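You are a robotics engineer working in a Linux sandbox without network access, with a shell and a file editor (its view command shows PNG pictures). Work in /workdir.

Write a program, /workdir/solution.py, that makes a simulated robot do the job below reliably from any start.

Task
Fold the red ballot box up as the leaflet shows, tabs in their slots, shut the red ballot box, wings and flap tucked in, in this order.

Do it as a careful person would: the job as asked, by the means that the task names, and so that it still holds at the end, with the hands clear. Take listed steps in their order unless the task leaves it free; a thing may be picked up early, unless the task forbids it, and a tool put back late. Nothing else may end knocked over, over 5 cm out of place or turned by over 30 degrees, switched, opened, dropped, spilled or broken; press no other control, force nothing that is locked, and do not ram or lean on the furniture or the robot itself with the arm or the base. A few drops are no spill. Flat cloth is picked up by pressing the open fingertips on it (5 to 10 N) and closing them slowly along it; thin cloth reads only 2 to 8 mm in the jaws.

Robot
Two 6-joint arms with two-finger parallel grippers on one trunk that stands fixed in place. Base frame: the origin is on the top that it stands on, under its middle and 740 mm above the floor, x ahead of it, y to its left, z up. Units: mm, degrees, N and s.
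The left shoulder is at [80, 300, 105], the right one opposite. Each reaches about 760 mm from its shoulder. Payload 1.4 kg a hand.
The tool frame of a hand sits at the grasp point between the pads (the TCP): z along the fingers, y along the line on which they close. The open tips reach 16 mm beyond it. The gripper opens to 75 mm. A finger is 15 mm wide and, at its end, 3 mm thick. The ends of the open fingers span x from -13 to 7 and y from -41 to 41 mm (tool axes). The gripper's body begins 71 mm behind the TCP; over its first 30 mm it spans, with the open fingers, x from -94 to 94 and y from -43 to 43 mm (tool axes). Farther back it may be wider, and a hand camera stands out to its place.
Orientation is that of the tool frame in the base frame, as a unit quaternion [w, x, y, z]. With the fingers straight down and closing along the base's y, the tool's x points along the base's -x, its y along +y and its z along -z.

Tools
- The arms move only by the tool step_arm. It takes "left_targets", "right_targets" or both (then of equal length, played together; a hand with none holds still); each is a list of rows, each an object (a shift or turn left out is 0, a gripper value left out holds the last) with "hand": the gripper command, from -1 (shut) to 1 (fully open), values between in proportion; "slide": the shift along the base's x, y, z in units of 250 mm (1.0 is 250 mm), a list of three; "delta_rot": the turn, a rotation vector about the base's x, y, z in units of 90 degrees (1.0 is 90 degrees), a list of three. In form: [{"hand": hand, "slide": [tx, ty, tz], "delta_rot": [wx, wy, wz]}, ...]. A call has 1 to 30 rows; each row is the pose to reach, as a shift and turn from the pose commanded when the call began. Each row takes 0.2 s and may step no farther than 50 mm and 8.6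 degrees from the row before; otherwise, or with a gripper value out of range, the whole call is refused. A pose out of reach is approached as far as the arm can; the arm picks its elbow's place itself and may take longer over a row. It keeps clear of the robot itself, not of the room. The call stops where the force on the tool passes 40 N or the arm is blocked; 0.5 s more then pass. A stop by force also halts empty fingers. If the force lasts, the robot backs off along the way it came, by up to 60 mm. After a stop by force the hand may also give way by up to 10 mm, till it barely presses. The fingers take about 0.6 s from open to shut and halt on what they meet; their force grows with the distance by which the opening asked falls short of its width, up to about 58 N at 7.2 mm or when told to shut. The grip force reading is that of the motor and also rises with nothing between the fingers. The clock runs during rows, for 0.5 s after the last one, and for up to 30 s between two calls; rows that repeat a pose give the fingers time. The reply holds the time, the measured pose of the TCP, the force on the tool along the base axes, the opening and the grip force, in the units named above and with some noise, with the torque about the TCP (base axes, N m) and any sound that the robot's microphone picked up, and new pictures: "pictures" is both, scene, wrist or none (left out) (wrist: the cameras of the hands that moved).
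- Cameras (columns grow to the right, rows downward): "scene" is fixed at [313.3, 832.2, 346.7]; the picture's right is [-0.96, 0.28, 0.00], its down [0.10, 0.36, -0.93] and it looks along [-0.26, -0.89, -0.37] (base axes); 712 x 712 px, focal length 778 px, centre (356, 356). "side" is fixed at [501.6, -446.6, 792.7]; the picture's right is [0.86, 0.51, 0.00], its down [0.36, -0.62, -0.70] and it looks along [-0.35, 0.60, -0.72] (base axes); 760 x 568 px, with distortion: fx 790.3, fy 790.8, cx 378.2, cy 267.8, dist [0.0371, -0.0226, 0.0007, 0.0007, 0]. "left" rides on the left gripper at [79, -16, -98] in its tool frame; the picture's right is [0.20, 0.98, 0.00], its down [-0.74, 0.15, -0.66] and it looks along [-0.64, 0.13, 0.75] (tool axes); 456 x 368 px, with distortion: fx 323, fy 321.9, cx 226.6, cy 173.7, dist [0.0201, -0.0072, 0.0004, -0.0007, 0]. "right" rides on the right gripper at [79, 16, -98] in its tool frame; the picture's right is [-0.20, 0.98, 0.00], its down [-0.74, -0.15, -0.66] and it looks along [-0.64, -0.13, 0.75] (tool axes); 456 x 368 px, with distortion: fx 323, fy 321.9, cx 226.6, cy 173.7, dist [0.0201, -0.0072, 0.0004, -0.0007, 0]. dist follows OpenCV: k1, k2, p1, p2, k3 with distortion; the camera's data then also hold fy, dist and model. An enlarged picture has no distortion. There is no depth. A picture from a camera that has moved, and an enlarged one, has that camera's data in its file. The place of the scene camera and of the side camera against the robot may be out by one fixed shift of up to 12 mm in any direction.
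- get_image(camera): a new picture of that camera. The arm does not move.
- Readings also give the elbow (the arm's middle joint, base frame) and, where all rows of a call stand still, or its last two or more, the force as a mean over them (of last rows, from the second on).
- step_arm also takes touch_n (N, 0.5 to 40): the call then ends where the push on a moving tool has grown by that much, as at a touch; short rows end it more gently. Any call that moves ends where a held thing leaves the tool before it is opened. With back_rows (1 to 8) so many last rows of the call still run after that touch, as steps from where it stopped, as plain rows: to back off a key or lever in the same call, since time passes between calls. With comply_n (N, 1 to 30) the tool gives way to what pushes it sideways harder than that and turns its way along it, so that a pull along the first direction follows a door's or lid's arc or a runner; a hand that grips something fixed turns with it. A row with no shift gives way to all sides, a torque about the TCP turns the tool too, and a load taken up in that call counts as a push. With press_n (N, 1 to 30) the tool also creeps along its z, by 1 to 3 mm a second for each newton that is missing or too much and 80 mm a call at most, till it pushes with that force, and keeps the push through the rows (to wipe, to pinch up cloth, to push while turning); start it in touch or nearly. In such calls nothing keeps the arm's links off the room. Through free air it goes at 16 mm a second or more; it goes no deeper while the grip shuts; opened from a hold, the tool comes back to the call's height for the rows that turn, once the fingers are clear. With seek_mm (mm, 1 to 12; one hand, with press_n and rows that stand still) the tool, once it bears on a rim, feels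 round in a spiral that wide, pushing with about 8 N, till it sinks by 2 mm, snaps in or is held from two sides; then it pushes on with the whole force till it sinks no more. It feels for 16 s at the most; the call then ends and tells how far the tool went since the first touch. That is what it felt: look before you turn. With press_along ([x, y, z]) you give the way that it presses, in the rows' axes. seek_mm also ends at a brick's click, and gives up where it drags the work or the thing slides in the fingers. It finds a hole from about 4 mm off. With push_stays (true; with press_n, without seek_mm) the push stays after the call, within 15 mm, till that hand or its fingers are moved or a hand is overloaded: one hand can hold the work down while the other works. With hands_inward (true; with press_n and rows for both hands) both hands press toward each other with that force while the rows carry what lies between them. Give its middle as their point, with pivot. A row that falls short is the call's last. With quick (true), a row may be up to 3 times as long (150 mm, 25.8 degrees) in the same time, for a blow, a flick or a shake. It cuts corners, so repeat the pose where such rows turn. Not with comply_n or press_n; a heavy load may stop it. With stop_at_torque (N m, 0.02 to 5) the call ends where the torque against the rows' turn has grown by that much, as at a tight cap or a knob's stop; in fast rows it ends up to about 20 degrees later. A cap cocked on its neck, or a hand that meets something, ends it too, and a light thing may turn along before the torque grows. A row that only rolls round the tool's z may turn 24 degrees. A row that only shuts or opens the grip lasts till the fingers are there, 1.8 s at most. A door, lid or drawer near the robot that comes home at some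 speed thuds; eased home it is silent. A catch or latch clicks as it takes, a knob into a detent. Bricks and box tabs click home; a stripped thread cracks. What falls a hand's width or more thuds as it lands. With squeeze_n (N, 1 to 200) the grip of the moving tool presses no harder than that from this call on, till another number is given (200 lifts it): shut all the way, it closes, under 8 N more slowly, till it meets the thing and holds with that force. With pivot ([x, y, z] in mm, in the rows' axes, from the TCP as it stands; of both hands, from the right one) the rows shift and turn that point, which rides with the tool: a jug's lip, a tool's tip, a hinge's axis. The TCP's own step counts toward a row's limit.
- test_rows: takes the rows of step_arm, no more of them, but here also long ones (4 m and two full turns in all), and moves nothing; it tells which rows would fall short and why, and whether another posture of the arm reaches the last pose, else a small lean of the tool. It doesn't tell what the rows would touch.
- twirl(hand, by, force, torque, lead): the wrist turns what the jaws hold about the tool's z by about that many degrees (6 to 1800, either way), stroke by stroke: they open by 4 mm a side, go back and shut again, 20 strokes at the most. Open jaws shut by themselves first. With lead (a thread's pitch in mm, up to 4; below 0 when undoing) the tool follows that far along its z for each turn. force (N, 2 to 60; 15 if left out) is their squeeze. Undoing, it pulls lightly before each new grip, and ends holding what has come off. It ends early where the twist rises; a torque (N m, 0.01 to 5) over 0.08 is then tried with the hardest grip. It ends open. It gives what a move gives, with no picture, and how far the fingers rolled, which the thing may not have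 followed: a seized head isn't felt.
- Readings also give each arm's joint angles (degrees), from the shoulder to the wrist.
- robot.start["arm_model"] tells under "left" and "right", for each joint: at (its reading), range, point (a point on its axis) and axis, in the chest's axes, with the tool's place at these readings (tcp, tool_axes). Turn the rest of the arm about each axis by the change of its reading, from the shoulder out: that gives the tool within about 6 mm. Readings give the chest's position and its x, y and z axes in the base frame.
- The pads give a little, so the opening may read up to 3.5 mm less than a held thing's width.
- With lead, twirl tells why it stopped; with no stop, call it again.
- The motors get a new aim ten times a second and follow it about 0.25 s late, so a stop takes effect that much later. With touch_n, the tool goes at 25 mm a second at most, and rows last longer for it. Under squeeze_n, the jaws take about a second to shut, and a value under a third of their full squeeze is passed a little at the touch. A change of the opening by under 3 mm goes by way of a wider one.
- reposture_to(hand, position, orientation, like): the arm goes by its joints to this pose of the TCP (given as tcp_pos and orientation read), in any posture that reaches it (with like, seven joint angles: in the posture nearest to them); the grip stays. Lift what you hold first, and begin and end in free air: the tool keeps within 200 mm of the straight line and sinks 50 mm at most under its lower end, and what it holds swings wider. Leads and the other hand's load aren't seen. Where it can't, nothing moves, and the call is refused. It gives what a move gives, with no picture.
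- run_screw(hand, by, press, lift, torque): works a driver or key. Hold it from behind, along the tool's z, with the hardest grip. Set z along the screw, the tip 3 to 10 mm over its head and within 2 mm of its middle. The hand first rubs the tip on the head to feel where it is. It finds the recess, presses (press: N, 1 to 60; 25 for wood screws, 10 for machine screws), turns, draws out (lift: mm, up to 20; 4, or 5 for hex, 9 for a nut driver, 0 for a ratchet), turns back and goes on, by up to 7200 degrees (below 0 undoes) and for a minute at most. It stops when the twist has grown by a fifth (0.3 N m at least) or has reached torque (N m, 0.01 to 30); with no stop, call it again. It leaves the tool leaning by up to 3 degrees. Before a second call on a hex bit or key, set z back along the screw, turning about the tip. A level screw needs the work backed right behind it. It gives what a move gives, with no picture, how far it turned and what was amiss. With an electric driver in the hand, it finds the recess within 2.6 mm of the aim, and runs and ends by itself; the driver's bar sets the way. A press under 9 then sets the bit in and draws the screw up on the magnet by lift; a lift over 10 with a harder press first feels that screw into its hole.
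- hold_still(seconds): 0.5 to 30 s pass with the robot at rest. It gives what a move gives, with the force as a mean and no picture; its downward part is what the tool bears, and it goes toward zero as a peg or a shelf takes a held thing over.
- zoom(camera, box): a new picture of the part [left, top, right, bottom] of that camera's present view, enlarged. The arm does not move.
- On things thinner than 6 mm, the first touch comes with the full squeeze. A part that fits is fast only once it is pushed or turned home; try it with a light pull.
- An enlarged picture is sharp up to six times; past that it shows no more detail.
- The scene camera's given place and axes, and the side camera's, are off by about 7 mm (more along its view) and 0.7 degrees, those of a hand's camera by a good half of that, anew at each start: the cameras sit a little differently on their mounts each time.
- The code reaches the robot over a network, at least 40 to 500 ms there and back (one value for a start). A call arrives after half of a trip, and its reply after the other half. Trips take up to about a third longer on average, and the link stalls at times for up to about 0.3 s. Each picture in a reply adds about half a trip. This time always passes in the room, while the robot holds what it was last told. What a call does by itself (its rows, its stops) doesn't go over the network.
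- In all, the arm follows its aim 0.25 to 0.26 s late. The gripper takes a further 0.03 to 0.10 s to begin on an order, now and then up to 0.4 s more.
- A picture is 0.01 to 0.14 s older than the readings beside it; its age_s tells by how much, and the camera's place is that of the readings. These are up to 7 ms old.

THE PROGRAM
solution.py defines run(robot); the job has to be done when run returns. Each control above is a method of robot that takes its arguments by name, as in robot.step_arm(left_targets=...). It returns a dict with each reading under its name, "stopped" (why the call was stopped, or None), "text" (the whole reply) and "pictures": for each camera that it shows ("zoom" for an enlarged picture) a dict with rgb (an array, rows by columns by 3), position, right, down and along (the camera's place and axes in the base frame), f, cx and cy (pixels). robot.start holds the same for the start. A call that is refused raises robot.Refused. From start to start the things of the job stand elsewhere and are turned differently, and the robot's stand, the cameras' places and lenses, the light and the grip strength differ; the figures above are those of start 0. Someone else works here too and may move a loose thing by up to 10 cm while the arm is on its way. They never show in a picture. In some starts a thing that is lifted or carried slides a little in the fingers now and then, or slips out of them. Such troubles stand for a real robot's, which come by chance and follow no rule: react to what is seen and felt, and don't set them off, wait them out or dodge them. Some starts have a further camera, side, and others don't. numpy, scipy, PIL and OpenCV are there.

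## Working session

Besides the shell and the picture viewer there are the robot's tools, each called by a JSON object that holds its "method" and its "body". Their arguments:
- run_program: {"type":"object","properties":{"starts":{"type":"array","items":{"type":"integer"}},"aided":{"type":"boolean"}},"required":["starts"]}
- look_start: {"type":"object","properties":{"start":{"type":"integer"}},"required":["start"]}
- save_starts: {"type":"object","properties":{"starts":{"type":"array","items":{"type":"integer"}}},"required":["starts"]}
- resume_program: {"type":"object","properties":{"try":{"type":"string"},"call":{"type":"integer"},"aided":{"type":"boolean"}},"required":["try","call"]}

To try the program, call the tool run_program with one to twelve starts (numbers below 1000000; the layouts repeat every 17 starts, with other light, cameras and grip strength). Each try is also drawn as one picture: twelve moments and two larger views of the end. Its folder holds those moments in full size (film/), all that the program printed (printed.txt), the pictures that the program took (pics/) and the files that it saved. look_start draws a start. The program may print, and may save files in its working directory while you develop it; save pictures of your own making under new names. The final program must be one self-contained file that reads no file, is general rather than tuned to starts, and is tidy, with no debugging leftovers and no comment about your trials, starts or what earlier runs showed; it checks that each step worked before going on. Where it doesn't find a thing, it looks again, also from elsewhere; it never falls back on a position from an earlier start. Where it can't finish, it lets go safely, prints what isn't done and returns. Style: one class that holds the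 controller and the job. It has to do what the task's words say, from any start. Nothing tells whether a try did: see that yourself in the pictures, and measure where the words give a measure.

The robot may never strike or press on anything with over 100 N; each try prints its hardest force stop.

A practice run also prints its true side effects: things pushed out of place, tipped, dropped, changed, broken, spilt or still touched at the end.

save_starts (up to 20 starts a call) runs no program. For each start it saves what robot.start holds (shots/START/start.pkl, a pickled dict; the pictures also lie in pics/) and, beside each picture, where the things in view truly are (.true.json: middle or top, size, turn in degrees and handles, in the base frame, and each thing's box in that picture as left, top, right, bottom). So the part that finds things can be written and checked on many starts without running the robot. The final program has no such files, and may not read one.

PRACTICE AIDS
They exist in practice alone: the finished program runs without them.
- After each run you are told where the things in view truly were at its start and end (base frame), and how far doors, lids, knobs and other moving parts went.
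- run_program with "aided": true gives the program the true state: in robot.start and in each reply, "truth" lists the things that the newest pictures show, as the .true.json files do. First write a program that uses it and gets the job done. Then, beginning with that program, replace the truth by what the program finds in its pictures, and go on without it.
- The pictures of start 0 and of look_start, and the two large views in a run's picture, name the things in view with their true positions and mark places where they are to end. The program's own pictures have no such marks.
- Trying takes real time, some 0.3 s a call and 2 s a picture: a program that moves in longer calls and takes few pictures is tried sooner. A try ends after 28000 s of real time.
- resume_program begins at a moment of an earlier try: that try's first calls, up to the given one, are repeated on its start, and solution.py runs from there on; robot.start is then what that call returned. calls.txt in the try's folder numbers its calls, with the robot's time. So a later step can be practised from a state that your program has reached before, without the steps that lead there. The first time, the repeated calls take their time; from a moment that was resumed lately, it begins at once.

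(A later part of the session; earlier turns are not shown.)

```bash
cd /workdir; cat dev/a_geo.py dev/devkit.py dev/exp.py mk
```

```text
from itertools import product
from types import SimpleNamespace

import cv2
import numpy as np
from scipy.spatial import ConvexHull
from scipy.spatial.distance import cdist
from scipy.spatial.transform import Rotation

# ---------------------------------------------------------------- rotations

def turn(x=0.0, y=0.0, z=0.0):
    """Rotation matrix of a rotation vector in degrees."""
    size = (x * x + y * y + z * z) ** 0.5
    if size < 1e-9:
        return np.eye(3)
    k = np.array([[0, -z, y], [z, 0, -x], [-y, x, 0]]) / size
    return np.eye(3) + np.sin(np.radians(size)) * k + (1 - np.cos(np.radians(size))) * k @ k


def turn_of(matrix):
    return Rotation.from_matrix(matrix).as_rotvec(degrees=True)


def unit(v):
    v = np.asarray(v, float)
    return v / np.linalg.norm(v)


def axes(z, x):
    """Axes with the given z, and x as near to the given one as can be."""
    z = unit(z)
    x = unit(x - z * (z @ x))
    return np.column_stack([x, np.cross(z, x), z])


def sind(a):
    return np.sin(np.radians(a))


def cosd(a):
    return np.cos(np.radians(a))

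# ---------------------------------------------------------------- the arms
# A tool pose is (place of the middle of the fingertips, axes).

HANDS = ("left", "right")
SIGN = {"left": 1, "right": -1}
OTHER = {"left": "right", "right": "left"}
SHOULDER = {h: np.array([60.0, 300.0 * SIGN[h], 105.0]) for h in HANDS}
LOW = np.array([-148, -88, 2, -88, 2, -118.0])
HIGH = np.array([173, 118, 175, 88, 178, 118.0])
DOWN = np.diag([-1.0, 1.0, -1.0])
TIP = 16.0                                                  # fingertips beyond the TCP
GIVE = np.degrees(1 / np.array([80, 80, 80, 10, 10, 10.0]))  # servo, degrees per N m
FLEX = np.array([0.09, 0.09, 0.08, 0.9, 1.3, 0.9])           # behind the motors, degrees per N m


def chain(hand, q):
    """Tool pose, a point on each joint's axis, and those axes."""
    s = SIGN[hand]
    r = turn(z=-s * q[0])
    p1 = SHOULDER[hand] + 20 * r[:, 0]
    side = r[:, 1]
    p2 = p1 + r @ turn(y=q[1]) @ [0, 0, 264]
    p3 = p2 + r @ turn(y=q[1] + q[2] - 90) @ [245, 0, 60]
    r = r @ turn(y=q[1] + q[2] + q[3] - 180)
    p4, ahead = p3 - 73.9 * r[:, 2], r[:, 0]
    r = r @ turn(x=s * (q[4] - 90)) @ turn(z=s * q[5])
    return ((p4 + r @ [-44, 0, -166.4 - TIP], r @ DOWN), np.array([SHOULDER[hand], p1, p2, p3, p4, p4]),
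            np.array([[0, 0, -s], side, side, side, s * ahead, s * r[:, 2]]))


def joints_for(hand, pose):
    """Joint angles for a tool pose; out of reach, those of the stretched arm."""
    s, (p, r) = SIGN[hand], pose
    wrist = p - (166.4 + TIP) * r[:, 2] - 44 * r[:, 0] - SHOULDER[hand]
    azimuth = np.degrees(np.arctan2(wrist[1], wrist[0]))
    m = turn(z=-azimuth) @ r @ DOWN
    pitch, yaw, roll = np.degrees([np.arctan2(m[0, 2], m[2, 2]), -np.arcsin(np.clip(m[1, 2], -1, 1)),
                                   np.arctan2(m[1, 0], m[1, 1])])
    out, up = np.hypot(*wrist[:2]) - 20 + 73.9 * sind(pitch), wrist[2] + 73.9 * cosd(pitch)
    fore = np.hypot(245, 60)
    bend = np.arccos(np.clip((out ** 2 + up ** 2 - 264 ** 2 - fore ** 2) / (2 * 264 * fore), -1, 1))
    shoulder = np.degrees(np.arctan2(out, up) - np.arctan2(fore * np.sin(bend), 264 + fore * np.cos(bend)))
    elbow = np.degrees(bend + np.arctan2(60, 245))
    return np.array([-s * azimuth, shoulder, elbow, (pitch - shoulder - elbow) % 360 - 180, 90 + s * yaw, s * roll])


def joint_room(q):
    return min((q - LOW).min(), (HIGH - q).min(), q[2] - 20)


def torques(hand, q, force, at=(0, 0, 0)):
    """Joint torques (N m) of a force at a point of the tool."""
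    (p, r), points, lines = chain(hand, q)
    return (np.cross(p + r @ at - points, force) * lines).sum(1) / 1000


def sag(hand, q):
    """How far the arm's own weight bends each joint."""
    (p, r), pts, lines = chain(hand, q)
    where = np.array([(pts[1] + pts[2]) / 2, (pts[2] + pts[3]) / 2,
                      (pts[3] + pts[4]) / 2 + 30 * SIGN[hand] * lines[4], pts[4] + 20 * r[:, 2],
                      p + r @ [-40, 0, -116]])
    weight = 9.81 * np.array([1.47, 0.98, 0.47, 0.4, 0.55])
    load = np.zeros(6)
    for j in range(1, 6):
        lever = weight[j - 1:] @ (where[j - 1:] - pts[j])
        load[j] = (lever[0] * lines[j, 1] - lever[1] * lines[j, 0]) / 1000
    return FLEX * load


def true_pose(hand, q, error, bent=None):
    """Where the tool is at motor angles q; error: stand shift, stand turn, joint offsets."""
    p, r = chain(hand, q + error[6:12] + (sag(hand, q) if bent is None else bent))[0]
    stand = turn(*error[3:6])
    return SHOULDER[hand] + error[:3] + stand @ (p - SHOULDER[hand]), stand @ r


def motor_angles(hand, pose, error):
    """The inverse of true_pose."""
    stand = turn(*error[3:6]).T
    q = joints_for(hand, (SHOULDER[hand] + stand @ (pose[0] - SHOULDER[hand] - error[:3]), stand @ pose[1]))
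    return q - error[6:12] - sag(hand, q - error[6:12])


def block(xs, ys, zs):
    return np.array([[x, y, z] for x in xs for y in ys for z in zs], float)


# One finger, from its tip back: (z, how far it reaches toward -x, thickness).
FINGER = [(0, -6, 2), (-20, -23, 5.5), (-50, -50, 17), (-68, -88, 26), (-87, -92, 26)]
FINGER_BLOCKS = [np.vstack([block((x, 7), (0, t), (z,)) for z, x, t in pair]) for pair in zip(FINGER, FINGER[1:])]
PALM = block((-94, 12), (-48, 48), (-87, -117))
FINGER_HULLS = [ConvexHull(b).equations for b in FINGER_BLOCKS]
PALM_HULL = ConvexHull(PALM).equations
MAST = [((0, 0, 5), (0, 0, 35), 52), ((0, 0, 50), (0, 0, 85), 38), ((0, 0, 80), (-170, 0, 650), 22)]


def arm_rods(hand, q, error):
    """The arm behind the palm as rods (end, end, radius)."""
    (p, r), pts, lines = chain(hand, q + error[6:12])
    side, ahead, y = lines[1], SIGN[hand] * lines[4], -16 * SIGN[hand]
    knee = pts[2] + turn(*(side * -63)) @ unit(pts[3] - pts[2]) * 60
    rods = [(pts[0] - [0, 0, 100], pts[0], 42), (pts[1] - 15 * side, pts[1] + 15 * side, 46), (pts[1], pts[2], 42),
            (pts[2] - 20 * side, pts[2] + 20 * side, 50), (pts[2], knee, 50), (knee, pts[3], 38),
            (pts[3] - 12 * side, pts[3] + 12 * side, 42), (pts[3], pts[4], 38), (pts[4], pts[4] + 75 * ahead, 40),
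            (p + r @ [-44, 0, -125], pts[4], 32), (p + r @ [-20, 0, -141], p + r @ [80, y, -124], 7),
            (p + r @ [85, y, -121], p + r @ [87, y, -123], 19)]
    stand = turn(*error[3:6])
    return [(*(SHOULDER[hand] + error[:3] + stand @ (e - SHOULDER[hand]) for e in (a, b)), size) for a, b, size in rods]


def balls_of(rods):
    """Rods as rows of (x, y, z, radius)."""
    return np.array([[*(np.array(a) + t * np.subtract(b, a)), size] for a, b, size in rods
                     for t in np.linspace(0, 1, 2 + int(np.linalg.norm(np.subtract(b, a)) / max(size, 15)))])


FINGER_SKIN = np.array([[x, y, -z] for z in (0, 7, 14, 21, 30, 40, 50, 59, 68, 78)
                        for reach, thick in [[np.interp(z, [-f[0] for f in FINGER], [f[k] for f in FINGER]) for k in (1, 2)]]
                        for x in np.linspace(reach, 6.5, 2 + int(-reach / 14)) for y in (0, thick)])
BLADE_SKIN = np.array([[x, y, -z] for z in range(0, 69, 2)
                       for reach, thick in [[np.interp(z, [-f[0] for f in FINGER], [f[k] for f in FINGER]) for k in (1, 2)]]
                       for x in (reach, 6.5) for y in (-thick, thick)])
PALM_SKIN = block(np.linspace(-94, 12, 7), np.linspace(-48, 48, 7), (-87, -117))
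MAST_BALLS = balls_of(MAST)


def hand_skin(pose, opening):
    """Points on fingers and palm as rows of (x, y, z, 0)."""
    finger = FINGER_SKIN + [0, opening / 2, 0]
    points = np.vstack([finger, finger * [1, -1, 1], PALM_SKIN]) @ pose[1].T + pose[0]
    return np.column_stack([points, np.zeros(len(points))])


def gap(a, b):
    """Least distance between two sets of balls."""
    return (cdist(a[:, :3], b[:, :3]) - a[:, 3:] - b[:, 3]).min()


def arm_shape(hand, q, opening, error):
    """Balls that cover an arm: its root, its middle, and its hand."""
    rods = arm_rods(hand, q, error)
    return (balls_of(rods[:3]), balls_of(rods[3:9]),
            np.vstack([hand_skin(true_pose(hand, q, error, 0), opening), balls_of(rods[9:])]))


SWEEP = np.array([6, 6, 5.5, 4.5, 3.5, 1.8])  # about how far the hand goes, mm per degree of each joint


def free_way(start, goal, is_free):
    """Joint angles to pass on a free way from start to goal (two growing trees, then short cuts), or None."""
    random = np.random.default_rng(0)

    def reach(a, b, most=np.inf):
        """How far it is free from a toward b."""
        count = int(np.linalg.norm((b - a) * SWEEP) / 14) + 1
        for k in range(count):
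            if k >= most or not is_free(a + (b - a) * (k + 1) / count):
                return a + (b - a) * k / count
        return b

    def grow(tree, target, most):
        branch = min(tree, key=lambda way: np.linalg.norm((way[-1] - target) * SWEEP))
        end = reach(branch[-1], target, most)
        if not np.array_equal(end, branch[-1]):
            branch = branch + [end]
            tree.append(branch)
        return branch

    trees, way = [[[start]], [[goal]]], [start, goal] if reach(start, goal) is goal else None
    for k in range(0 if way else 600):
        near = start + (goal - start) * random.uniform() + random.normal(size=6) * (140 + k / 2) / SWEEP
        one = grow(trees[k % 2], np.clip(near, LOW + 4, HIGH - 4), 10)
        two = grow(trees[1 - k % 2], one[-1], np.inf)
        if np.array_equal(one[-1], two[-1]):
            way = two + one[-2::-1] if k % 2 else one + two[-2::-1]
            break
    if way is None:
        return None
    short, k = [], 0
    while k < len(way) - 1:
        k = next(j for j in range(len(way) - 1, k, -1) if j == k + 1 or reach(way[k], way[j]) is way[j])
        short.append(way[k])
    return short


def tool_turns(leans):
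    """Tool axes that lean from straight down by these angles, to all sides and with any roll."""
    return [turn(lean * cosd(side), lean * sind(side)) @ turn(z=roll) @ DOWN
            for lean in leans for side in range(0, 360, 30 if lean else 360) for roll in range(0, 360, 45)]


def blade_turns(inward, leans, slants=(0, 20, -20, 40, -40)):
    """Tool axes whose flat side faces a direction, leaning back from it and slanting across it."""
    across = np.cross(inward, (0, 0, 1))
    return [axes(cosd(slant) * (sind(lean) * np.array(inward) - [0, 0, cosd(lean)]) + sind(slant) * across, side * across)
            for lean in leans for slant in slants for side in (1, -1)]


def rod_distance(a0, a1, b0, b1):
    """Distance between segments; the arguments broadcast."""
    u, v, w = a1 - a0, b1 - b0, a0 - b0
    uu, vv, uv, uw, vw = ((m * n).sum(-1) for m, n in ((u, u), (v, v), (u, v), (u, w), (v, w)))
    s = np.clip((uv * vw - vv * uw) / (uu * vv - uv * uv + 1e-9), 0, 1)
    t = np.clip((uv * s + vw) / (vv + 1e-9), 0, 1)
    s = np.clip((uv * t - uw) / (uu + 1e-9), 0, 1)
    return np.linalg.norm(w + s[..., None] * u - t[..., None] * v, axis=-1)

# ---------------------------------------------------------------- the box
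# Box axes: x along the floor, y toward the lid, z up. Panels are given as they lie in the flat blank:
# (parent, point on the crease, direction of the crease, outline).

def both_halves(half):
    return half + [(-x, y) for x, y in half[::-1]]


def make_panels():
    ear = [(95, 59.7), (143, 59.7), (146.5, 63), (146.5, 101.5), (122, 115), (95, 117)]
    wing = [(87, 122), (96, 123), (106, 127.5), (116, 136), (126, 148), (134, 159), (141, 170), (141, 203), (87, 222)]
    flap = [(82.7, 228.7), (82.7, 266), (81.2, 273.7), (76.8, 280.1), (70.4, 284.5), (62.7, 286)]
    panels = {"floor": (None, (0, 0), (1, 0), both_halves([(98.1, -56.5), (98.1, 56.5)])),
              "front": ("floor", (0, -56.5), (-1, 0), both_halves([(95, -119.3), (95, -56.5)])),
              "back": ("floor", (0, 56.5), (1, 0), both_halves([(95, 56.5), (95, 119.6)])),
              "lid": ("back", (0, 119.6), (1, 0), both_halves([(87.5, 119.6), (87.5, 228.7)])),
              "flap": ("lid", (0, 228.7), (1, 0), both_halves(flap))}
    for s, end in ((1, "+"), (-1, "-")):
        for name, parent, crease, outline in (
                ("front ear", "front", 95, [(x, -y) for x, y in ear]), ("back ear", "back", 95, ear),
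                ("outer", "floor", 98.1, [(98.1, -57.8), (161.2, -57.8), (161.2, 57.8), (98.1, 57.8)]),
                ("top", "outer" + end, 161.2, [(161.2, -53.7), (168, -53.7), (168, 53.7), (161.2, 53.7)]),
                ("inner", "top" + end, 168, [(168, -53.7), (228.3, -51), (228.3, 51), (168, 53.7)]),
                ("wing", "lid", 87, wing)):
            panels[name + end] = (parent, (s * crease, 0), (0, -s), [(s * x, y) for x, y in outline])
    return panels


PANELS = make_panels()
NAMES = list(PANELS)
INDEX = {name: i for i, name in enumerate(NAMES)}
HOLES = {"floor": [[(a * 88.8, b * 18), (a * 93.6, b * 18), (a * 93.6, b * 41.5), (a * 88.8, b * 41.5)]
                   for a in (1, -1) for b in (1, -1)],
         "lid": [both_halves([(45, 154.5), (45, 162.5)])],
         "front": [[(10 * cosd(a), 10 * sind(a) - 119.3) for a in range(0, 181, 30)]]}
MOMENT = {"front": 210, "back": 210, "lid": 190, "flap": 180, "outer": 130, "top": 120, "inner": 120, "wing": 110,
          "front ear": 62, "back ear": 62}  # N mm at which a crease yields
MARK = {1: "+", -1: "-"}  # the ends of the box
HALF = 1.5  # half the card's thickness


def sprung(angle):
    """Where a crease comes to rest after a fold to this angle."""
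    return 0.6 * angle - 4


def anticlockwise(outline):
    p = np.array(outline, float)
    q = np.roll(p, -1, 0)
    return p if (p[:, 0] * q[:, 1] - p[:, 1] * q[:, 0]).sum() > 0 else p[::-1]


def half_planes(outline):
    p = anticlockwise(outline)
    e = np.roll(p, -1, 0) - p
    n = np.column_stack([e[:, 1], -e[:, 0]]) / np.linalg.norm(e, axis=1)[:, None]
    return n.T, (n * p).sum(1)


BORDERS = [half_planes(PANELS[name][3]) for name in NAMES]
HOLE_BORDERS = [[half_planes(hole) for hole in HOLES.get(name, [])] for name in NAMES]


def on_panel(i, xy):
    normals, offsets = BORDERS[i]
    inside = (xy @ normals < offsets).all(1)
    for normals, offsets in HOLE_BORDERS[i]:
        inside &= ~(xy @ normals < offsets).all(1)
    return inside


def rim_samples(step):
    """Rows of (panel, x, y, direction x, direction y) along all edges."""
    rows = []
    for i, name in enumerate(NAMES):
        for ring in [anticlockwise(PANELS[name][3])] + [anticlockwise(h)[::-1] for h in HOLES.get(name, [])]:
            for a, b in zip(ring, np.roll(ring, -1, 0)):
                t, count = unit(b - a), max(1, round(np.linalg.norm(b - a) / step))
                for p in a + np.outer((np.arange(count) + 0.5) / count, b - a):
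                    at_tab = abs(p[0]) > 228 and 17 < abs(p[1]) < 43
                    if not at_tab and on_panel(i, (p + [-t[1] / 2, t[0] / 2])[None])[0]:
                        rows.append([i, *p, *t])
    return np.array(rows)


RIM = rim_samples(4)
# The state of the box: x, y, z, yaw, tilt about its x and y, then the angle of every crease.
STATE = {name: i for i, name in enumerate(["x", "y", "z", "yaw", "tilt x", "tilt y"] + NAMES[1:])}


def panel_frames(state):
    """For each panel the turn and shift that take the flat blank to the base frame."""
    r, p = np.empty((len(NAMES), 3, 3)), np.empty((len(NAMES), 3))
    r[0], p[0] = turn(z=state[3]) @ turn(state[4], state[5]), state[:3] + [0, 0, HALF]
    for i, name in enumerate(NAMES[1:], 1):
        parent, (x, y), (dx, dy), _ = PANELS[name]
        j, fold = INDEX[parent], turn(dx * state[5 + i], dy * state[5 + i])
        r[i], p[i] = r[j] @ fold, p[j] + r[j] @ ([x, y, 0] - fold @ [x, y, 0])
    return r, p


def first_hit(frames, origin, rays):
    """How far along each ray the card is met; infinite where it is not."""
    nearest = np.full(len(rays), np.inf)
    for i, (r, p) in enumerate(zip(*frames)):
        o, d = (origin - p) @ r, rays @ r
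        t = (np.sign(o[2]) * HALF - o[2]) / np.where(abs(d[:, 2]) < 1e-9, 1e-9, d[:, 2])
        met = (t > 0) & (t < nearest) & on_panel(i, o[:2] + t[:, None] * d[:, :2])
        nearest[met] = t[met]
    return nearest


def card_distance(frames, points, names=NAMES):
    """Distance of each point from the named panels."""
    nearest = np.full(len(points), np.inf)
    for i in map(INDEX.get, names):
        flat = (points - frames[1][i]) @ frames[0][i]
        beside = (flat[:, :2] @ BORDERS[i][0] - BORDERS[i][1]).max(1)
        nearest = np.minimum(nearest, np.hypot(beside.clip(0), (abs(flat[:, 2]) - HALF).clip(0)))
    return nearest


import pickle, base64, zlib, time, traceback
from PIL import Image
np.set_printoptions(precision=1, suppress=True, linewidth=200)
TN={'front wall':'front','back wall':'back','lid':'lid','tuck flap':'flap'}
for w,e in (('right','+'),('left','-')):
    TN.update({w+' front ear':'front ear'+e,w+' back ear':'back ear'+e,w+' outer wall':'outer'+e,w+' wall top':'top'+e,w+' inner wall':'inner'+e,w+' lid wing':'wing'+e})
def short(n): return {'front':'F','back':'B','lid':'L','flap':'P'}.get(n) or (''.join(w[0] for w in n.split())+n[-1])
def ints(v): return '['+','.join(f'{x:.0f}' for x in v)+']'
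class Dev(BallotBoxJob):
    def __init__(s,robot):
        s.n=0;s.truth={};s.t0=time.time();s.fresh=set()
        if STATE_BLOB:
            s.__dict__.update(pickle.loads(zlib.decompress(base64.b64decode(STATE_BLOB))));s.robot=robot;s.t0=time.time();s.verbose=0;s.__dict__.setdefault('edge',np.inf)
        else: super().__init__(robot)
        s.note(robot.start)
    def note(s,r):
        if r.get('truth'): s.fresh=set()
        for x in r.get('truth') or []:
            if x['name'].startswith('red ballot box'): s.truth[TN.get(x['name'][15:],x['name'][15:])]=x;s.fresh.add(TN.get(x['name'][15:],''))
    def call(s,control,**a):
        s.n+=1;r=super().call(control,**a);s.note(r)
        extra=[l for l in r['text'].split('\n') if not l.startswith(('chest','taken','t:','left_','right_')) and 'times;' not in l and 'joints allow' not in l]
        if extra: print('TEXT',s.n,extra)
        return r
    def drive(s,ways,*a,**k):
        for h,w in ways.items():
            for q,g in w:
                if joint_room(q)<1: print('LIMIT',s.n+1,h,ints(q));break
        return super().drive(ways,*a,**k)
    def true_state(s):
        t=s.truth;x=s.box.copy()
        for n in NAMES[1:]:
            if n in t: x[STATE[n]]=t[n]['now']
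        x[:2]=t['']['centre'][:2];x[3]=t['']['yaw']
        if 'outer+' in s.fresh and 'outer-' in s.fresh:
            u=np.array(t['outer+']['pivot'])-t['outer-']['pivot'];x[3]=np.degrees(np.arctan2(u[1],u[0]))
        return x
    def gauge(s):
        "offset between my frame and the truth"
        t=s.true_state();s.dyaw=s.box[3]-t[3];s.dpos=s.box[:3]-turn(z=s.dyaw)@t[:3]
    def cheat(s):
        t=s.true_state();t[:3]=turn(z=s.dyaw)@t[:3]+s.dpos;t[3]+=s.dyaw;s.box=t
    def show(s,tag,hands=HANDS):
        t=s.true_state() if s.truth else s.box
        a=' '.join(f"{short(n)}={t[STATE[n]]:.0f}"+('' if n in s.fresh else '?') for n in NAMES[1:] if abs(t[STATE[n]])>1.5)
        b=s.truth.get('',{})
        print(f"{tag}#{s.n}",' '.join(f"{h[0].upper()}{ints(s.tip(h))}f{ints(s.force(h))}g{s.opening(h):.0f}" for h in hands),ints(b.get('centre',s.box[:2])),f"{t[3]:.0f}/{b.get('tilt',0)}",a if a!=getattr(s,'last_a',0) else '');s.last_a=a
    def keep(s,name,view,state=None,overlay=True):
        im=view.rgb.copy()
        if overlay:
            for u in silhouette(view,s.camera_pose(view),panel_frames(s.box if state is None else state))[2]: cv2.circle(im,tuple(np.round(u).astype(int).tolist()),1,(0,255,255),-1)
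        Image.fromarray(im).save(f'v{s.n:03d}_{name}_{view.camera}.jpg',quality=88)
    def snap(s,name,*cams,overlay=False):
        for c in cams or s.fixed: s.keep(name,s.picture(c),overlay=overlay)
    def check(s,name):
        d={k:v for k,v in s.__dict__.items() if k!='robot'};d['reading']={k:v for k,v in s.reading.items() if k!='pictures'}
        for k in('eye','fixed'): d[k]={c:SimpleNamespace(**{a:b for a,b in v.__dict__.items() if a not in('rgb','excess','red')}) for c,v in d[k].items()}
        pickle.dump(d,open(f'ck_{name}.pkl','wb'));print('CHECK',name,'call',s.n,'t',s.reading['t'],'real',round(time.time()-s.t0))
    def roomiest(s,hand,ways,other=None,*a,**k):
        t=time.time();w=super().roomiest(hand,ways,other,*a,**k);o=s.shape(OTHER[hand]) if other is None else other
        R=np.array([[3*joint_room(q),*s.rooms(hand,q,a.grip or 0,panel_frames(a.state),o,a.touch)] for a in w for q in [motor_angles(hand,a.pose,s.error[hand])]])
        r=turn(z=-w[-1].state[3])@w[-1].pose[1]
        print(' plan',hand,ints(R.min(0)),'z',ints(100*r[:,2]),'x',ints(100*r[:,0]),'q',ints(s.command(hand,w[-1])),f'{time.time()-t:.1f}s');return w
    def look(s,*a,**k):
        s.snap('look');s.cheat();s.show('look',())
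    verbose=0
    def trace(s,hand,aim,lack,offset):
        if s.verbose:
            if s.verbose>1: s.snap('t',s.cam)
            s.show(f' lack{ints(lack)}off{ints(offset)}',[hand])
    cam='side'
    def audit(s,hand,aims,tag=''):
        "clearances of aims: joints, root, mast, other arm, table, card"
        other=s.shape(OTHER[hand]);fr=panel_frames(s.box);g=s.grip[hand]
        for a in aims:
            g=g if a.grip is None else a.grip
            q=motor_angles(hand,a.pose,s.error[hand]);print(tag,ints(s.command(hand,a)),ints(s.rooms(hand,q,g,fr,other)))
    def close(s,name,cam,point,mm=30):
        "zoomed picture round a point given in box axes"
        if cam in HANDS:
            p,r=s.pose(cam);place,look=s.mount[cam];e=s.error[cam];pose=(p+r@(place+e[12:15]),r@look@turn(*e[15:]));v=s.eye[cam]
        else: v=s.fixed[cam];pose=s.camera_pose(v)
        w=s.to_base(np.asarray(point,float));u=project(v,pose,w);h=v.size/v.size[0]*mm*v.focal[0]/np.linalg.norm(w-pose[0]);u=np.clip(u,h,v.size-h)
        r=s.call('zoom',camera=cam,box=[int(x) for x in(*(u-h),*(u+h))])
        im=(255*(r['pictures']['zoom']['rgb']/255.)**.6).astype(np.uint8);Image.fromarray(im).save(f'v{s.n:03d}_{name}_{cam}.jpg',quality=88)
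    def point(s,hand,at):
        p,r=s.pose(hand);return s.to_box(p+r@at)
    def setup(s):
        print('found',s.find_blank(),s.box[:4])
        for h in HANDS: s.take_over(h)
        fit=s.calibrate();print('share',np.round(fit.share,2).tolist(),'apex',fit.apex);print(s.box[:4],{k:v for k,v in s.error.items()})
        if s.truth: s.gauge();print('gauge',s.dpos,s.dyaw)
        s.check('cal')
def run(robot):
    s=Dev(robot);s.home={h:np.array([0,15,82,78,90,0.]) for h in HANDS}
    s.raise_back('right',(205,-95,-15));s.check('back')
    s.travel('left',s.home['left'])
    s.take_hold('right',(220,-80,-55));s.carry((220,-80,-55));s.let_go();s.look()
    s.take_hold('right',(220,-55,-98),(-20,),(35,));s.carry((220,-55,-98));s.look();s.check('B')
    s.move(right=s.held_aim(press=4))
    for w in('front','back'): s.fold_ear('left',w,-1);s.look()
    s.check('ears')
    s.raise_side('left',-1);s.look();s.check('side')
    s.roll_side('left',-1);s.check('roll')
#!/usr/bin/env python3
"mk [checkpoint.pkl]: dev build of solution.py from dev/*.py + dev/exp.py"
import sys,base64,zlib,pickle,glob
import numpy
blob='None'
if len(sys.argv)>1:
    f=sorted(glob.glob(f'/workdir/runs/{sys.argv[1]}*/ck_{sys.argv[2]}.pkl'))[-1];b=open(f,'rb').read();blob=repr(base64.b64encode(zlib.compress(b)).decode());print(f,'call',pickle.loads(b)['n'])
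src=''.join(open(f'/workdir/dev/{n}.py').read() for n in('a_geo','b_vis','c_ctl','d_job','devkit','exp'))
open('/workdir/solution.py','w').write(src+'\nSTATE_BLOB='+blob+'\n');compile(src,'solution.py','exec')
```

```bash
cd /workdir; cat dev/c_ctl.py
```

```text
class Unfinished(Exception):
    """A step of the job could not be done."""


class BallotBoxJob:
    """Controller and job: calibrates on the blank, then folds the box step by step."""

    ARM_SPREAD = np.array([9, 9, 4, 0.6, 1.2, 0.3, 1.2, 1.2, 1.2, 2.5, 2, 4, 4, 4, 4, 0.6, 0.6, 0.6])
    CAMERA_SPREAD = np.array([8, 8, 8, 0.7, 0.7, 0.7])

    def __init__(self, robot):
        self.robot = robot
        self.reading = robot.start
        self.box = np.zeros(len(STATE))
        self.edge = np.inf                               # x of the table's far edge
        self.error = {h: np.zeros(18) for h in HANDS}    # stand, joint offsets, camera mount
        self.mount, self.eye, self.fixed = {}, {}, {}
        self.sent = {h: self.read_pose(h) for h in HANDS}
        self.grip = {h: 75.0 for h in HANDS}
        self.home = {h: np.array([0, 15, 82, 78, 90, 0.0]) for h in HANDS}
        self.load = {h: (np.zeros(3), np.zeros(3)) for h in HANDS}    # force, and where on the tool
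        for name, picture in robot.start["pictures"].items():
            view = make_view(picture, name)
            if name in HANDS:
                p, r = chain(name, np.delete(robot.start["arm_model"][name]["at"], 2))[0]
                self.mount[name], self.eye[name] = ((view.given[0] - p) @ r, r.T @ view.given[1]), view
            else:
                self.fixed[name], self.error[name] = view, np.zeros(6)

    # ------------------------------------------------------------ readings

    def call(self, control, **arguments):
        reply = getattr(self.robot, control)(**arguments)
        if "left_tcp_pos" in reply:
            self.reading = reply
        return reply

    def read_pose(self, hand):
        r = Rotation.from_quat(np.roll(self.reading[hand + "_orientation"], -1)).as_matrix()
        return self.reading[hand + "_tcp_pos"] + TIP * r[:, 2], r

    def joints(self, hand):
        return joints_for(hand, self.read_pose(hand))

    def pose(self, hand):
        """Where the tool truly is, bent by what it pushes with."""
        q = self.joints(hand)
        return true_pose(hand, q, self.error[hand], sag(hand, q) - FLEX * torques(hand, q, *self.load[hand]))

    def opening(self, hand):
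        return self.reading[hand + "_gripper_width"]

    def force(self, hand):
        """The force on the tool along the box's axes."""
        return np.array(self.reading.get(hand + "_mean force", self.reading[hand + "_contact_force"])) @ self.box_axes()

    def box_axes(self):
        return turn(z=self.box[3])

    def to_base(self, point):
        return self.box_axes() @ point + [self.box[0], self.box[1], 0]

    def to_box(self, point):
        return (point - np.array([self.box[0], self.box[1], 0])) @ self.box_axes()

    def tip(self, hand):
        return self.to_box(self.pose(hand)[0])

    def state(self, angles=()):
        state = self.box.copy()
        for name, value in dict(angles).items():
            state[STATE[name]] = value
        return state

    def spot(self, panel, point, angles=()):
        """Place and axes of a point of the flat blank, in the box's axes, with some creases at other angles."""
        state = np.r_[np.zeros(6), self.state(angles)[6:]]
        r, p = (part[INDEX[panel]] for part in panel_frames(state))
        return r @ point + p, r

    def angle(self, name):
        return self.box[STATE[name]]

    # ------------------------------------------------------------ motion

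    def aim(self, place, r, push=(0, 0, 0), grip=None, at=(0, 0, 0), angles=(), box=None, touch=()):
        """A waypoint in the box's axes: the place for the tool's point `at`, tool axes and the force to push with.

        The box may by then have other crease angles, or stand elsewhere (x, y, z, yaw)."""
        state = self.state(angles)
        state[:4] = state[:4] if box is None else box
        b = turn(z=state[3])
        return SimpleNamespace(pose=(b @ (place - r @ at) + [*state[:2], 0], b @ r), load=(b @ push, np.array(at)),
                               grip=grip, state=state, touch=touch)

    def moved(self, aim, by, push=0.0, grip=None):
        """An aim shifted along the box's axes, with a share of its push."""
        return SimpleNamespace(pose=(aim.pose[0] + turn(z=aim.state[3]) @ by, aim.pose[1]), state=aim.state,
                               touch=aim.touch, load=(push * aim.load[0], aim.load[1]), grip=aim.grip if grip is None else grip)

    def command(self, hand, aim):
        """The motor angles to ask for, so that the soft arm gets to an aim."""
        q = motor_angles(hand, aim.pose, self.error[hand])
        return q + (GIVE + FLEX) * torques(hand, q, *aim.load)

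    def move(self, step=25.0, hold=0, **ways):
        """Takes one or both hands through their waypoints, in step with each other."""
        ways = {h: w if isinstance(w, list) else [w] for h, w in ways.items()}
        self.drive({h: [(self.command(h, a), a.grip) for a in w] for h, w in ways.items()}, step, hold)
        for hand, way in ways.items():
            self.load[hand] = way[-1].load

    def drive(self, ways, step=25.0, hold=0):
        """Plays lists of (motor angles, opening), straight in joint space between them."""
        rows, now = {h: [] for h in ways}, {h: joints_for(h, self.sent[h]) for h in ways}
        for k in range(max(map(len, ways.values()))):
            goals = {h: (np.clip(w[min(k, len(w) - 1)][0], LOW + 1, HIGH - 1), w[min(k, len(w) - 1)][1])
                     for h, w in ways.items()}
            count = 1
            for hand, (q, _) in goals.items():
                poses = [chain(hand, now[hand] + (q - now[hand]) * t)[0] for t in np.linspace(0, 1, 5)]
                for (p0, r0), (p1, r1) in zip(poses, poses[1:]):
                    count = max(count, int(4 * max(np.linalg.norm(p1 - p0) / step,
                                                   np.linalg.norm(turn_of(r1 @ r0.T)) / 7.5) + 0.999))
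            for hand, (q, grip) in goals.items():
                self.grip[hand] = self.grip[hand] if grip is None else grip
                rows[hand] += [(chain(hand, now[hand] + (q - now[hand]) * (i + 1) / count)[0], self.grip[hand])
                               for i in range(count)]
                now[hand] = q
        rows = {h: r + r[-1:] * hold for h, r in rows.items()}
        for first in range(0, max(map(len, rows.values())), 30):
            targets = {}
            for hand, all_rows in rows.items():
                p0, r0 = self.sent[hand]
                targets[hand + "_targets"] = [
                    {"slide": ((p - TIP * r[:, 2] - p0 + TIP * r0[:, 2]) / 250).tolist(),
                     "delta_rot": (turn_of(r @ r0.T) / 90).tolist(), "hand": float(np.clip(grip / 37.5 - 1, -1, 1))}
                    for (p, r), grip in all_rows[first:first + 30]]
                self.sent[hand] = all_rows[first:first + 30][-1][0]
            reply = self.call("step_arm", **targets)
            if reply["stopped"] or "out of reach" in reply["text"]:
                for hand in rows:
                    self.sent[hand] = self.read_pose(hand)
                raise Unfinished(reply["stopped"] or "a pose was out of reach")

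    def shape(self, hand):
        return np.vstack(arm_shape(hand, self.joints(hand), self.opening(hand), self.error[hand]))

    def rooms(self, hand, q, opening, frames, other, touch=None):
        """How far an arm keeps from its own root, the mast, the other arm, the table and the card.

        At work the fingers need less room, and none from the panels that they are to touch."""
        root, middle, tool = arm_shape(hand, q, opening, self.error[hand])
        outer = np.vstack([middle, tool])
        size, slack = outer[:, 3], np.zeros(len(outer))
        if touch is not None:
            slack[len(middle):][:2 * len(FINGER_SKIN)] = np.tile(np.minimum(2.2 + FINGER_SKIN[:, 2] / 36, 1), 2)
        table = np.where(outer[:, 0] > self.edge, np.hypot(outer[:, 0] - self.edge, outer[:, 2].clip(0)), outer[:, 2])
        card = np.minimum(card_distance(frames, outer[:, :3], [n for n in NAMES if n not in (touch or ())]) + 8 * slack,
                          card_distance(frames, outer[:, :3], touch or ()) + 35 * slack)
        return np.array([gap(tool, root), gap(outer, MAST_BALLS), gap(np.vstack([root, outer]), other),
                         (table + 35 * slack - size).min(), (card - size).min()])

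    def sweep(self, hand, way):
        """Balls that cover an arm along a way."""
        return np.vstack([np.vstack(arm_shape(hand, motor_angles(hand, a.pose, self.error[hand]), a.grip or 0,
                                              self.error[hand])) for a in way[::-2]])

    def room(self, hand, way, other, floor=-np.inf):
        """The least room along a way; the count ends once it is under the floor."""
        least = np.inf
        for aim in way[-1:] + way[:-1]:
            q, asked = motor_angles(hand, aim.pose, self.error[hand]), self.command(hand, aim)
            least = min(least, 3 * joint_room(q), 3 * joint_room(asked) + 6)
            if least > floor:
                root, _, tool = arm_shape(hand, asked, aim.grip or 0, self.error[hand])
                least = min(least, gap(tool, root) + 10,
                            *self.rooms(hand, q, aim.grip or 0, panel_frames(aim.state), other, aim.touch) + [10, 0, 0, 0, 0])
            if least <= floor:
                break
        return least

    def roomiest(self, hand, ways, other=None, enough=25):
        """The first of some ways that has room enough, or else the one with the most room."""
        other, best, most = self.shape(OTHER[hand]) if other is None else other, None, 3
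        for way in ways:
            room = self.room(hand, way, other, most)
            if room > most:
                best, most = way, room
            if most >= enough:
                break
        if best is None:
            raise Unfinished(f"the {hand} hand has no room to work")
        return best

    def follow(self, hand, way, within=2.0, tries=4, offset=(0, 0, 0)):
        """Goes through aims and corrects for what the soft arm lacks; gives the last correction."""
        way = way if isinstance(way, list) else [way]
        for k, aim in enumerate(way + way[-1:] * tries):
            self.move(hold=1, **{hand: self.moved(aim, offset, 1)})
            lack = (aim.pose[0] - self.pose(hand)[0]) @ turn(z=aim.state[3])
            self.trace(hand, aim, lack, offset)
            if k >= len(way) - 1 and np.linalg.norm(lack) < within:
                break
            offset = np.clip(offset + 0.8 * np.clip(lack, -12, 12), -25, 25)
        return offset

    def travel(self, hand, goal, grip=None, margin=20, hold=0):
        """Takes a hand through free air to an aim or to motor angles."""
        if isinstance(goal, SimpleNamespace):
            goal, grip = motor_angles(hand, goal.pose, self.error[hand]), goal.grip
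        start, grip = joints_for(hand, self.sent[hand]), self.grip[hand] if grip is None else grip
        goal, frames, other = np.clip(goal, LOW + 1, HIGH - 1), panel_frames(self.box), self.shape(OTHER[hand])
        opening = max(grip, self.grip[hand])
        ends = [(q, self.rooms(hand, q, opening, frames, other)) for q in (start, goal)]

        def is_free(q):
            need = np.min([room - 3 + 0.1 * np.linalg.norm((q - end) * SWEEP) for end, room in ends], 0)
            return (self.rooms(hand, q, opening, frames, other) > np.minimum(need, margin)).all()

        way = free_way(start, goal, is_free)
        if way is None:
            raise Unfinished(f"there is no free way for the {hand} hand")
        self.load[hand] = np.zeros((2, 3))
        self.drive({hand: [(q, grip) for q in way]}, 45, hold)

    def take_over(self, hand):
        """Sets the commanded pose to a known one, a little above where the hand is."""
        p, r = self.read_pose(hand)
        p = p + [-20, 0, 10]
        self.call("reposture_to", hand=hand, position=(p - TIP * r[:, 2]).tolist(),
                  orientation=np.roll(Rotation.from_matrix(r).as_quat(), 1).tolist())
        self.sent[hand] = (p, r)

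    # ------------------------------------------------------------ looking

    def camera_pose(self, view, error=None):
        error = self.error[view.camera] if error is None else error
        if view.camera not in HANDS:
            return view.given[0] + error[:3], view.given[1] @ turn(*error[3:])
        p, r = true_pose(view.camera, view.joints[view.camera], error, view.bent)
        place, look = self.mount[view.camera]
        return p + r @ (place + error[12:15]), r @ look @ turn(*error[15:])

    def note_robot(self, view):
        """Stores with a view how the robot stood."""
        view.joints = {h: self.joints(h) for h in HANDS}
        view.openings = {h: self.opening(h) for h in HANDS}
        if view.camera in HANDS:
            hand, (place, look) = view.camera, self.mount[view.camera]
            r = view.given[1] @ look.T
            q = view.joints[hand] = joints_for(hand, (view.given[0] - r @ place, r))
            view.bent = sag(hand, q) - FLEX * torques(hand, q, *self.load[hand])
        self.mask_robot(view, self.error)
        return view

    def mask_robot(self, view, errors):
        view.rods, view.hands = list(MAST), []
        for hand, q in view.joints.items():
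            own, margin = hand == view.camera, 7 if errors[hand].any() else 18
            view.hands.append((true_pose(hand, q, errors[hand], view.bent if own else None), view.openings[hand],
                               5 if own else margin))
            view.rods += [(a, b, size + margin - 3) for a, b, size in arm_rods(hand, q, errors[hand])[:9 if own else 12]]

    def picture(self, camera):
        """A new view; a fixed camera is zoomed in on the box."""
        if camera in HANDS:
            return self.note_robot(make_view(self.call("get_image", camera=camera)["pictures"][camera], camera))
        whole, (r, p) = self.fixed[camera], panel_frames(self.box)
        panel = RIM[:, 0].astype(int)
        pixels = project(whole, self.camera_pose(whole), np.einsum("nij,nj->ni", r[panel, :, :2], RIM[:, 1:3]) + p[panel])
        middle = (pixels.min(0) + pixels.max(0)) / 2
        half = whole.size * np.clip((np.ptp(pixels, axis=0) / whole.size).max() * 0.65, 0.1, 0.5)
        middle = np.clip(middle, half, whole.size - half)
        box = [int(v) for v in (*(middle - half), *(middle + half))]
        return self.note_robot(make_view(self.call("zoom", camera=camera, box=box)["pictures"]["zoom"], camera))

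    def spread(self, shift=0.0, yaw=0.0, tilt=0.0, **creases):
        spread = np.zeros(len(STATE))
        spread[:6] = shift, shift, tilt, yaw, tilt, tilt
        for name, value in creases.items():
            spread[STATE[name]] = value
        return spread

    def fit_box(self, views, spread, reaches=(14, 9, 5, 3, 3), start=None):
        """Fits the box's state to views; each hand camera may be off by a little."""
        poses, n = [self.camera_pose(v) for v in views], len(STATE)
        slack = [[0.25] * 2 if v.camera in HANDS else [0, 0] for v in views]

        def model(x):
            frames = panel_frames(x[:n])
            return [((p, r @ turn(*x[n + 2 * k:n + 2 * k + 2])), frames) for k, (p, r) in enumerate(poses)]

        none = np.zeros(2 * len(views))
        fit = fit_edges(views, model, np.r_[self.box if start is None else start, none], np.r_[self.box, none],
                        np.r_[spread, np.ravel(slack)], reaches)
        fit.x = fit.x[:n]
        return fit

    # ------------------------------------------------------------ calibration

    def find_blank(self):
        views = [self.note_robot(make_view(self.call("get_image", camera=c)["pictures"][c], c)) for c in self.fixed]
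        score, (x, y, yaw) = search_blank(views, [self.camera_pose(v) for v in views])
        self.box[:] = 0
        self.box[[0, 1, 3]] = x, y, yaw
        return score

    def survey_aims(self, hand):
        """Varied postures from which the hand's camera sees much of the blank."""
        s, frames, random = SIGN[hand], panel_frames(self.box), np.random.default_rng(0)
        view = self.eye[hand]
        place, look = self.mount[hand]
        options = []
        for _ in range(1500):
            tip = self.to_base([random.uniform(-130, 130), random.uniform(-120, 100), random.uniform(50, 150)])
            r = (turn(z=np.degrees(np.arctan2(tip[1] - 300 * s, tip[0] - 60))) @ turn(y=random.uniform(-45, 15))
                 @ turn(x=random.uniform(-45, 45)) @ turn(z=random.uniform(-100, 100)) @ DOWN)
            q = joints_for(hand, (tip, r))
            if joint_room(q) < 10 or s * tip[1] < -70 or not self.is_roomy(hand, q):
                continue
            view.rods, view.hands = MAST, [((tip, r), 0, 5)]
            pixels = silhouette(view, (tip + r @ place, r @ look), frames, RIM[::3])[2]
            if len(pixels) > 30:
                options.append((np.sqrt(len(pixels)) * np.linalg.det(np.cov(pixels.T)) ** 0.25, q))
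            if len(options) >= 90:
                break
        options = [q for _, q in sorted(options, key=lambda o: -o[0])[:45]]
        chosen = options[:1]
        while len(chosen) < min(8, len(options)):
            chosen.append(max(options, key=lambda q: min(np.linalg.norm((q - c) * [2, 2, 2, 1.5, 1.5, 0.6])
                                                         for c in chosen)))
        return chosen[:1] + sorted(chosen[1:], key=lambda q: q[5])

    def is_roomy(self, hand, q):
        """Whether the uncalibrated hand stays over the blank, well above it and away from the robot."""
        root, middle, tool = arm_shape(hand, q, 0, self.error[hand])
        depth = self.to_box(tool[:, :3])[:, 1]
        return ((tool[:, 2] - tool[:, 3]).min() > 40 and gap(tool, root) > 25 and depth.max() < 230
                and depth.min() > -260 and gap(np.vstack([middle, tool]), MAST_BALLS) > 40)

    def calibrate(self):
        """Finds the errors of arms and cameras, and the blank's place, from pictures of the flat blank."""
        views = [self.picture(c) for c in self.fixed]
        self.adjust(views, [], (14, 9, 5, 3))
        apexes = []
        for hand in HANDS:
            for k, q in enumerate(self.survey_aims(hand)):
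                self.travel(hand, q, 0, 30, hold=2)
                views.append(self.picture(hand))
                self.add_view(views, k == 0)
            apexes += self.see_fingertips(hand, views)
            self.travel(hand, self.home[hand], 0)
        return self.adjust(views, apexes, (5, 3, 3))

    def add_view(self, views, first):
        """Brings the newest hand view into the calibration of its arm."""
        view, frames = views[-1], panel_frames(self.box)
        hand, pose = view.camera, self.camera_pose(view)
        du, dv = np.degrees(picture_shift(view, pose, frames, 54 if first else 36) / view.focal)

        def moved(x):
            return pose[0] + x[:3], pose[1] @ turn(*x[3:])

        def follow(x):
            p, r = moved(x)
            tool = r @ (self.mount[hand][1] @ turn(*self.error[hand][15:])).T
            k = HANDS.index(hand)
            view.hands[k] = ((p - tool @ (self.mount[hand][0] + self.error[hand][12:15]), tool), *view.hands[k][1:])

        fit = fit_edges([view], lambda x: [(moved(x), frames)], [0, 0, 0, dv, -du, 0], np.zeros(6),
                        np.array([10, 10, 10, 4, 4, 4.0]), (16, 12, 8, 5, 3, 3), before=follow)
        if fit.share[0] < 0.6:
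            views.pop()
            return
        view.match = match_edges(view, moved(fit.x), frames, 2)
        own = [v for v in views if v.camera == hand]

        def errors(x):
            return np.concatenate([edge_errors(v, self.camera_pose(v, x), frames, v.match) / 3 for v in own]
                                  + [x / self.ARM_SPREAD])

        x = self.error[hand].copy()
        for _ in range(3):
            base = errors(x)
            x -= np.linalg.lstsq(np.column_stack([(errors(x + d) - base) / 0.02 for d in 0.02 * np.eye(18)]), base,
                                 rcond=None)[0]
        self.error[hand] = x

    def see_fingertips(self, hand, views):
        """Pixels of the fingertips, open and shut, seen against the plain floor of the blank."""
        end = np.sign(self.to_box(SHOULDER[hand])[0])
        options = [axes((0, 0.45 * y, -1), (0, y, 0)) for y in (1, -1)]
        options = [self.aim((10 * end, 0, 40), r) for r in options]
        aim = max(options, key=lambda a: joint_room(self.command(hand, a)))
        found = []
        for grip, sides in ((75, (1, -1)), (0, (0,))):
            aim.grip = grip
            self.travel(hand, aim, hold=5)
            view = self.picture(hand)
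            views.append(view)
            p, r = self.pose(hand)
            for side in sides:
                point = np.array([5.7, side * (self.opening(hand) / 2 + 1.1), -0.5])
                guess, behind = project(view, self.camera_pose(view), p + np.array([point, point - [0, 0, 8]]) @ r.T)
                apex = finger_apex(view, guess, unit(guess - behind))
                if apex is not None:
                    found.append((view, point, apex))
        return found

    def adjust(self, views, apexes, reaches):
        """One fit of the blank's place and all errors to all views."""
        names = sorted({v.camera for v in views})
        spreads = [self.ARM_SPREAD if c in HANDS else self.CAMERA_SPREAD for c in names]
        cuts = np.cumsum([3] + [len(s) for s in spreads])

        def errors_of(x):
            return {**self.error, **dict(zip(names, np.split(x, cuts)[1:]))}

        def model(x):
            state, errors = np.zeros(len(STATE)), errors_of(x)
            state[[0, 1, 3]] = x[:3]
            frames = panel_frames(state)
            return [(self.camera_pose(v, errors[v.camera]), frames) for v in views]

        def apex_errors(x):
            out = [np.zeros(0)]
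            for view, point, pixel in apexes:
                error, (place, look) = errors_of(x)[view.camera], self.mount[view.camera]
                out.append((project(view, (place + error[12:15], look @ turn(*error[15:])), point) - pixel) / 0.5)
            return np.concatenate(out)

        def mask(x):
            for view in views:
                self.mask_robot(view, errors_of(x))

        x = np.concatenate([self.box[[0, 1, 3]]] + [self.error[c] for c in names])
        fit = fit_edges(views, model, x, np.r_[x[:3], np.zeros(len(x) - 3)], np.concatenate([[50, 50, 20]] + spreads),
                        reaches, apex_errors, mask)
        self.box[[0, 1, 3]], self.error = fit.x[:3], errors_of(fit.x)
        fit.apex = apex_errors(fit.x)
        return fit
```

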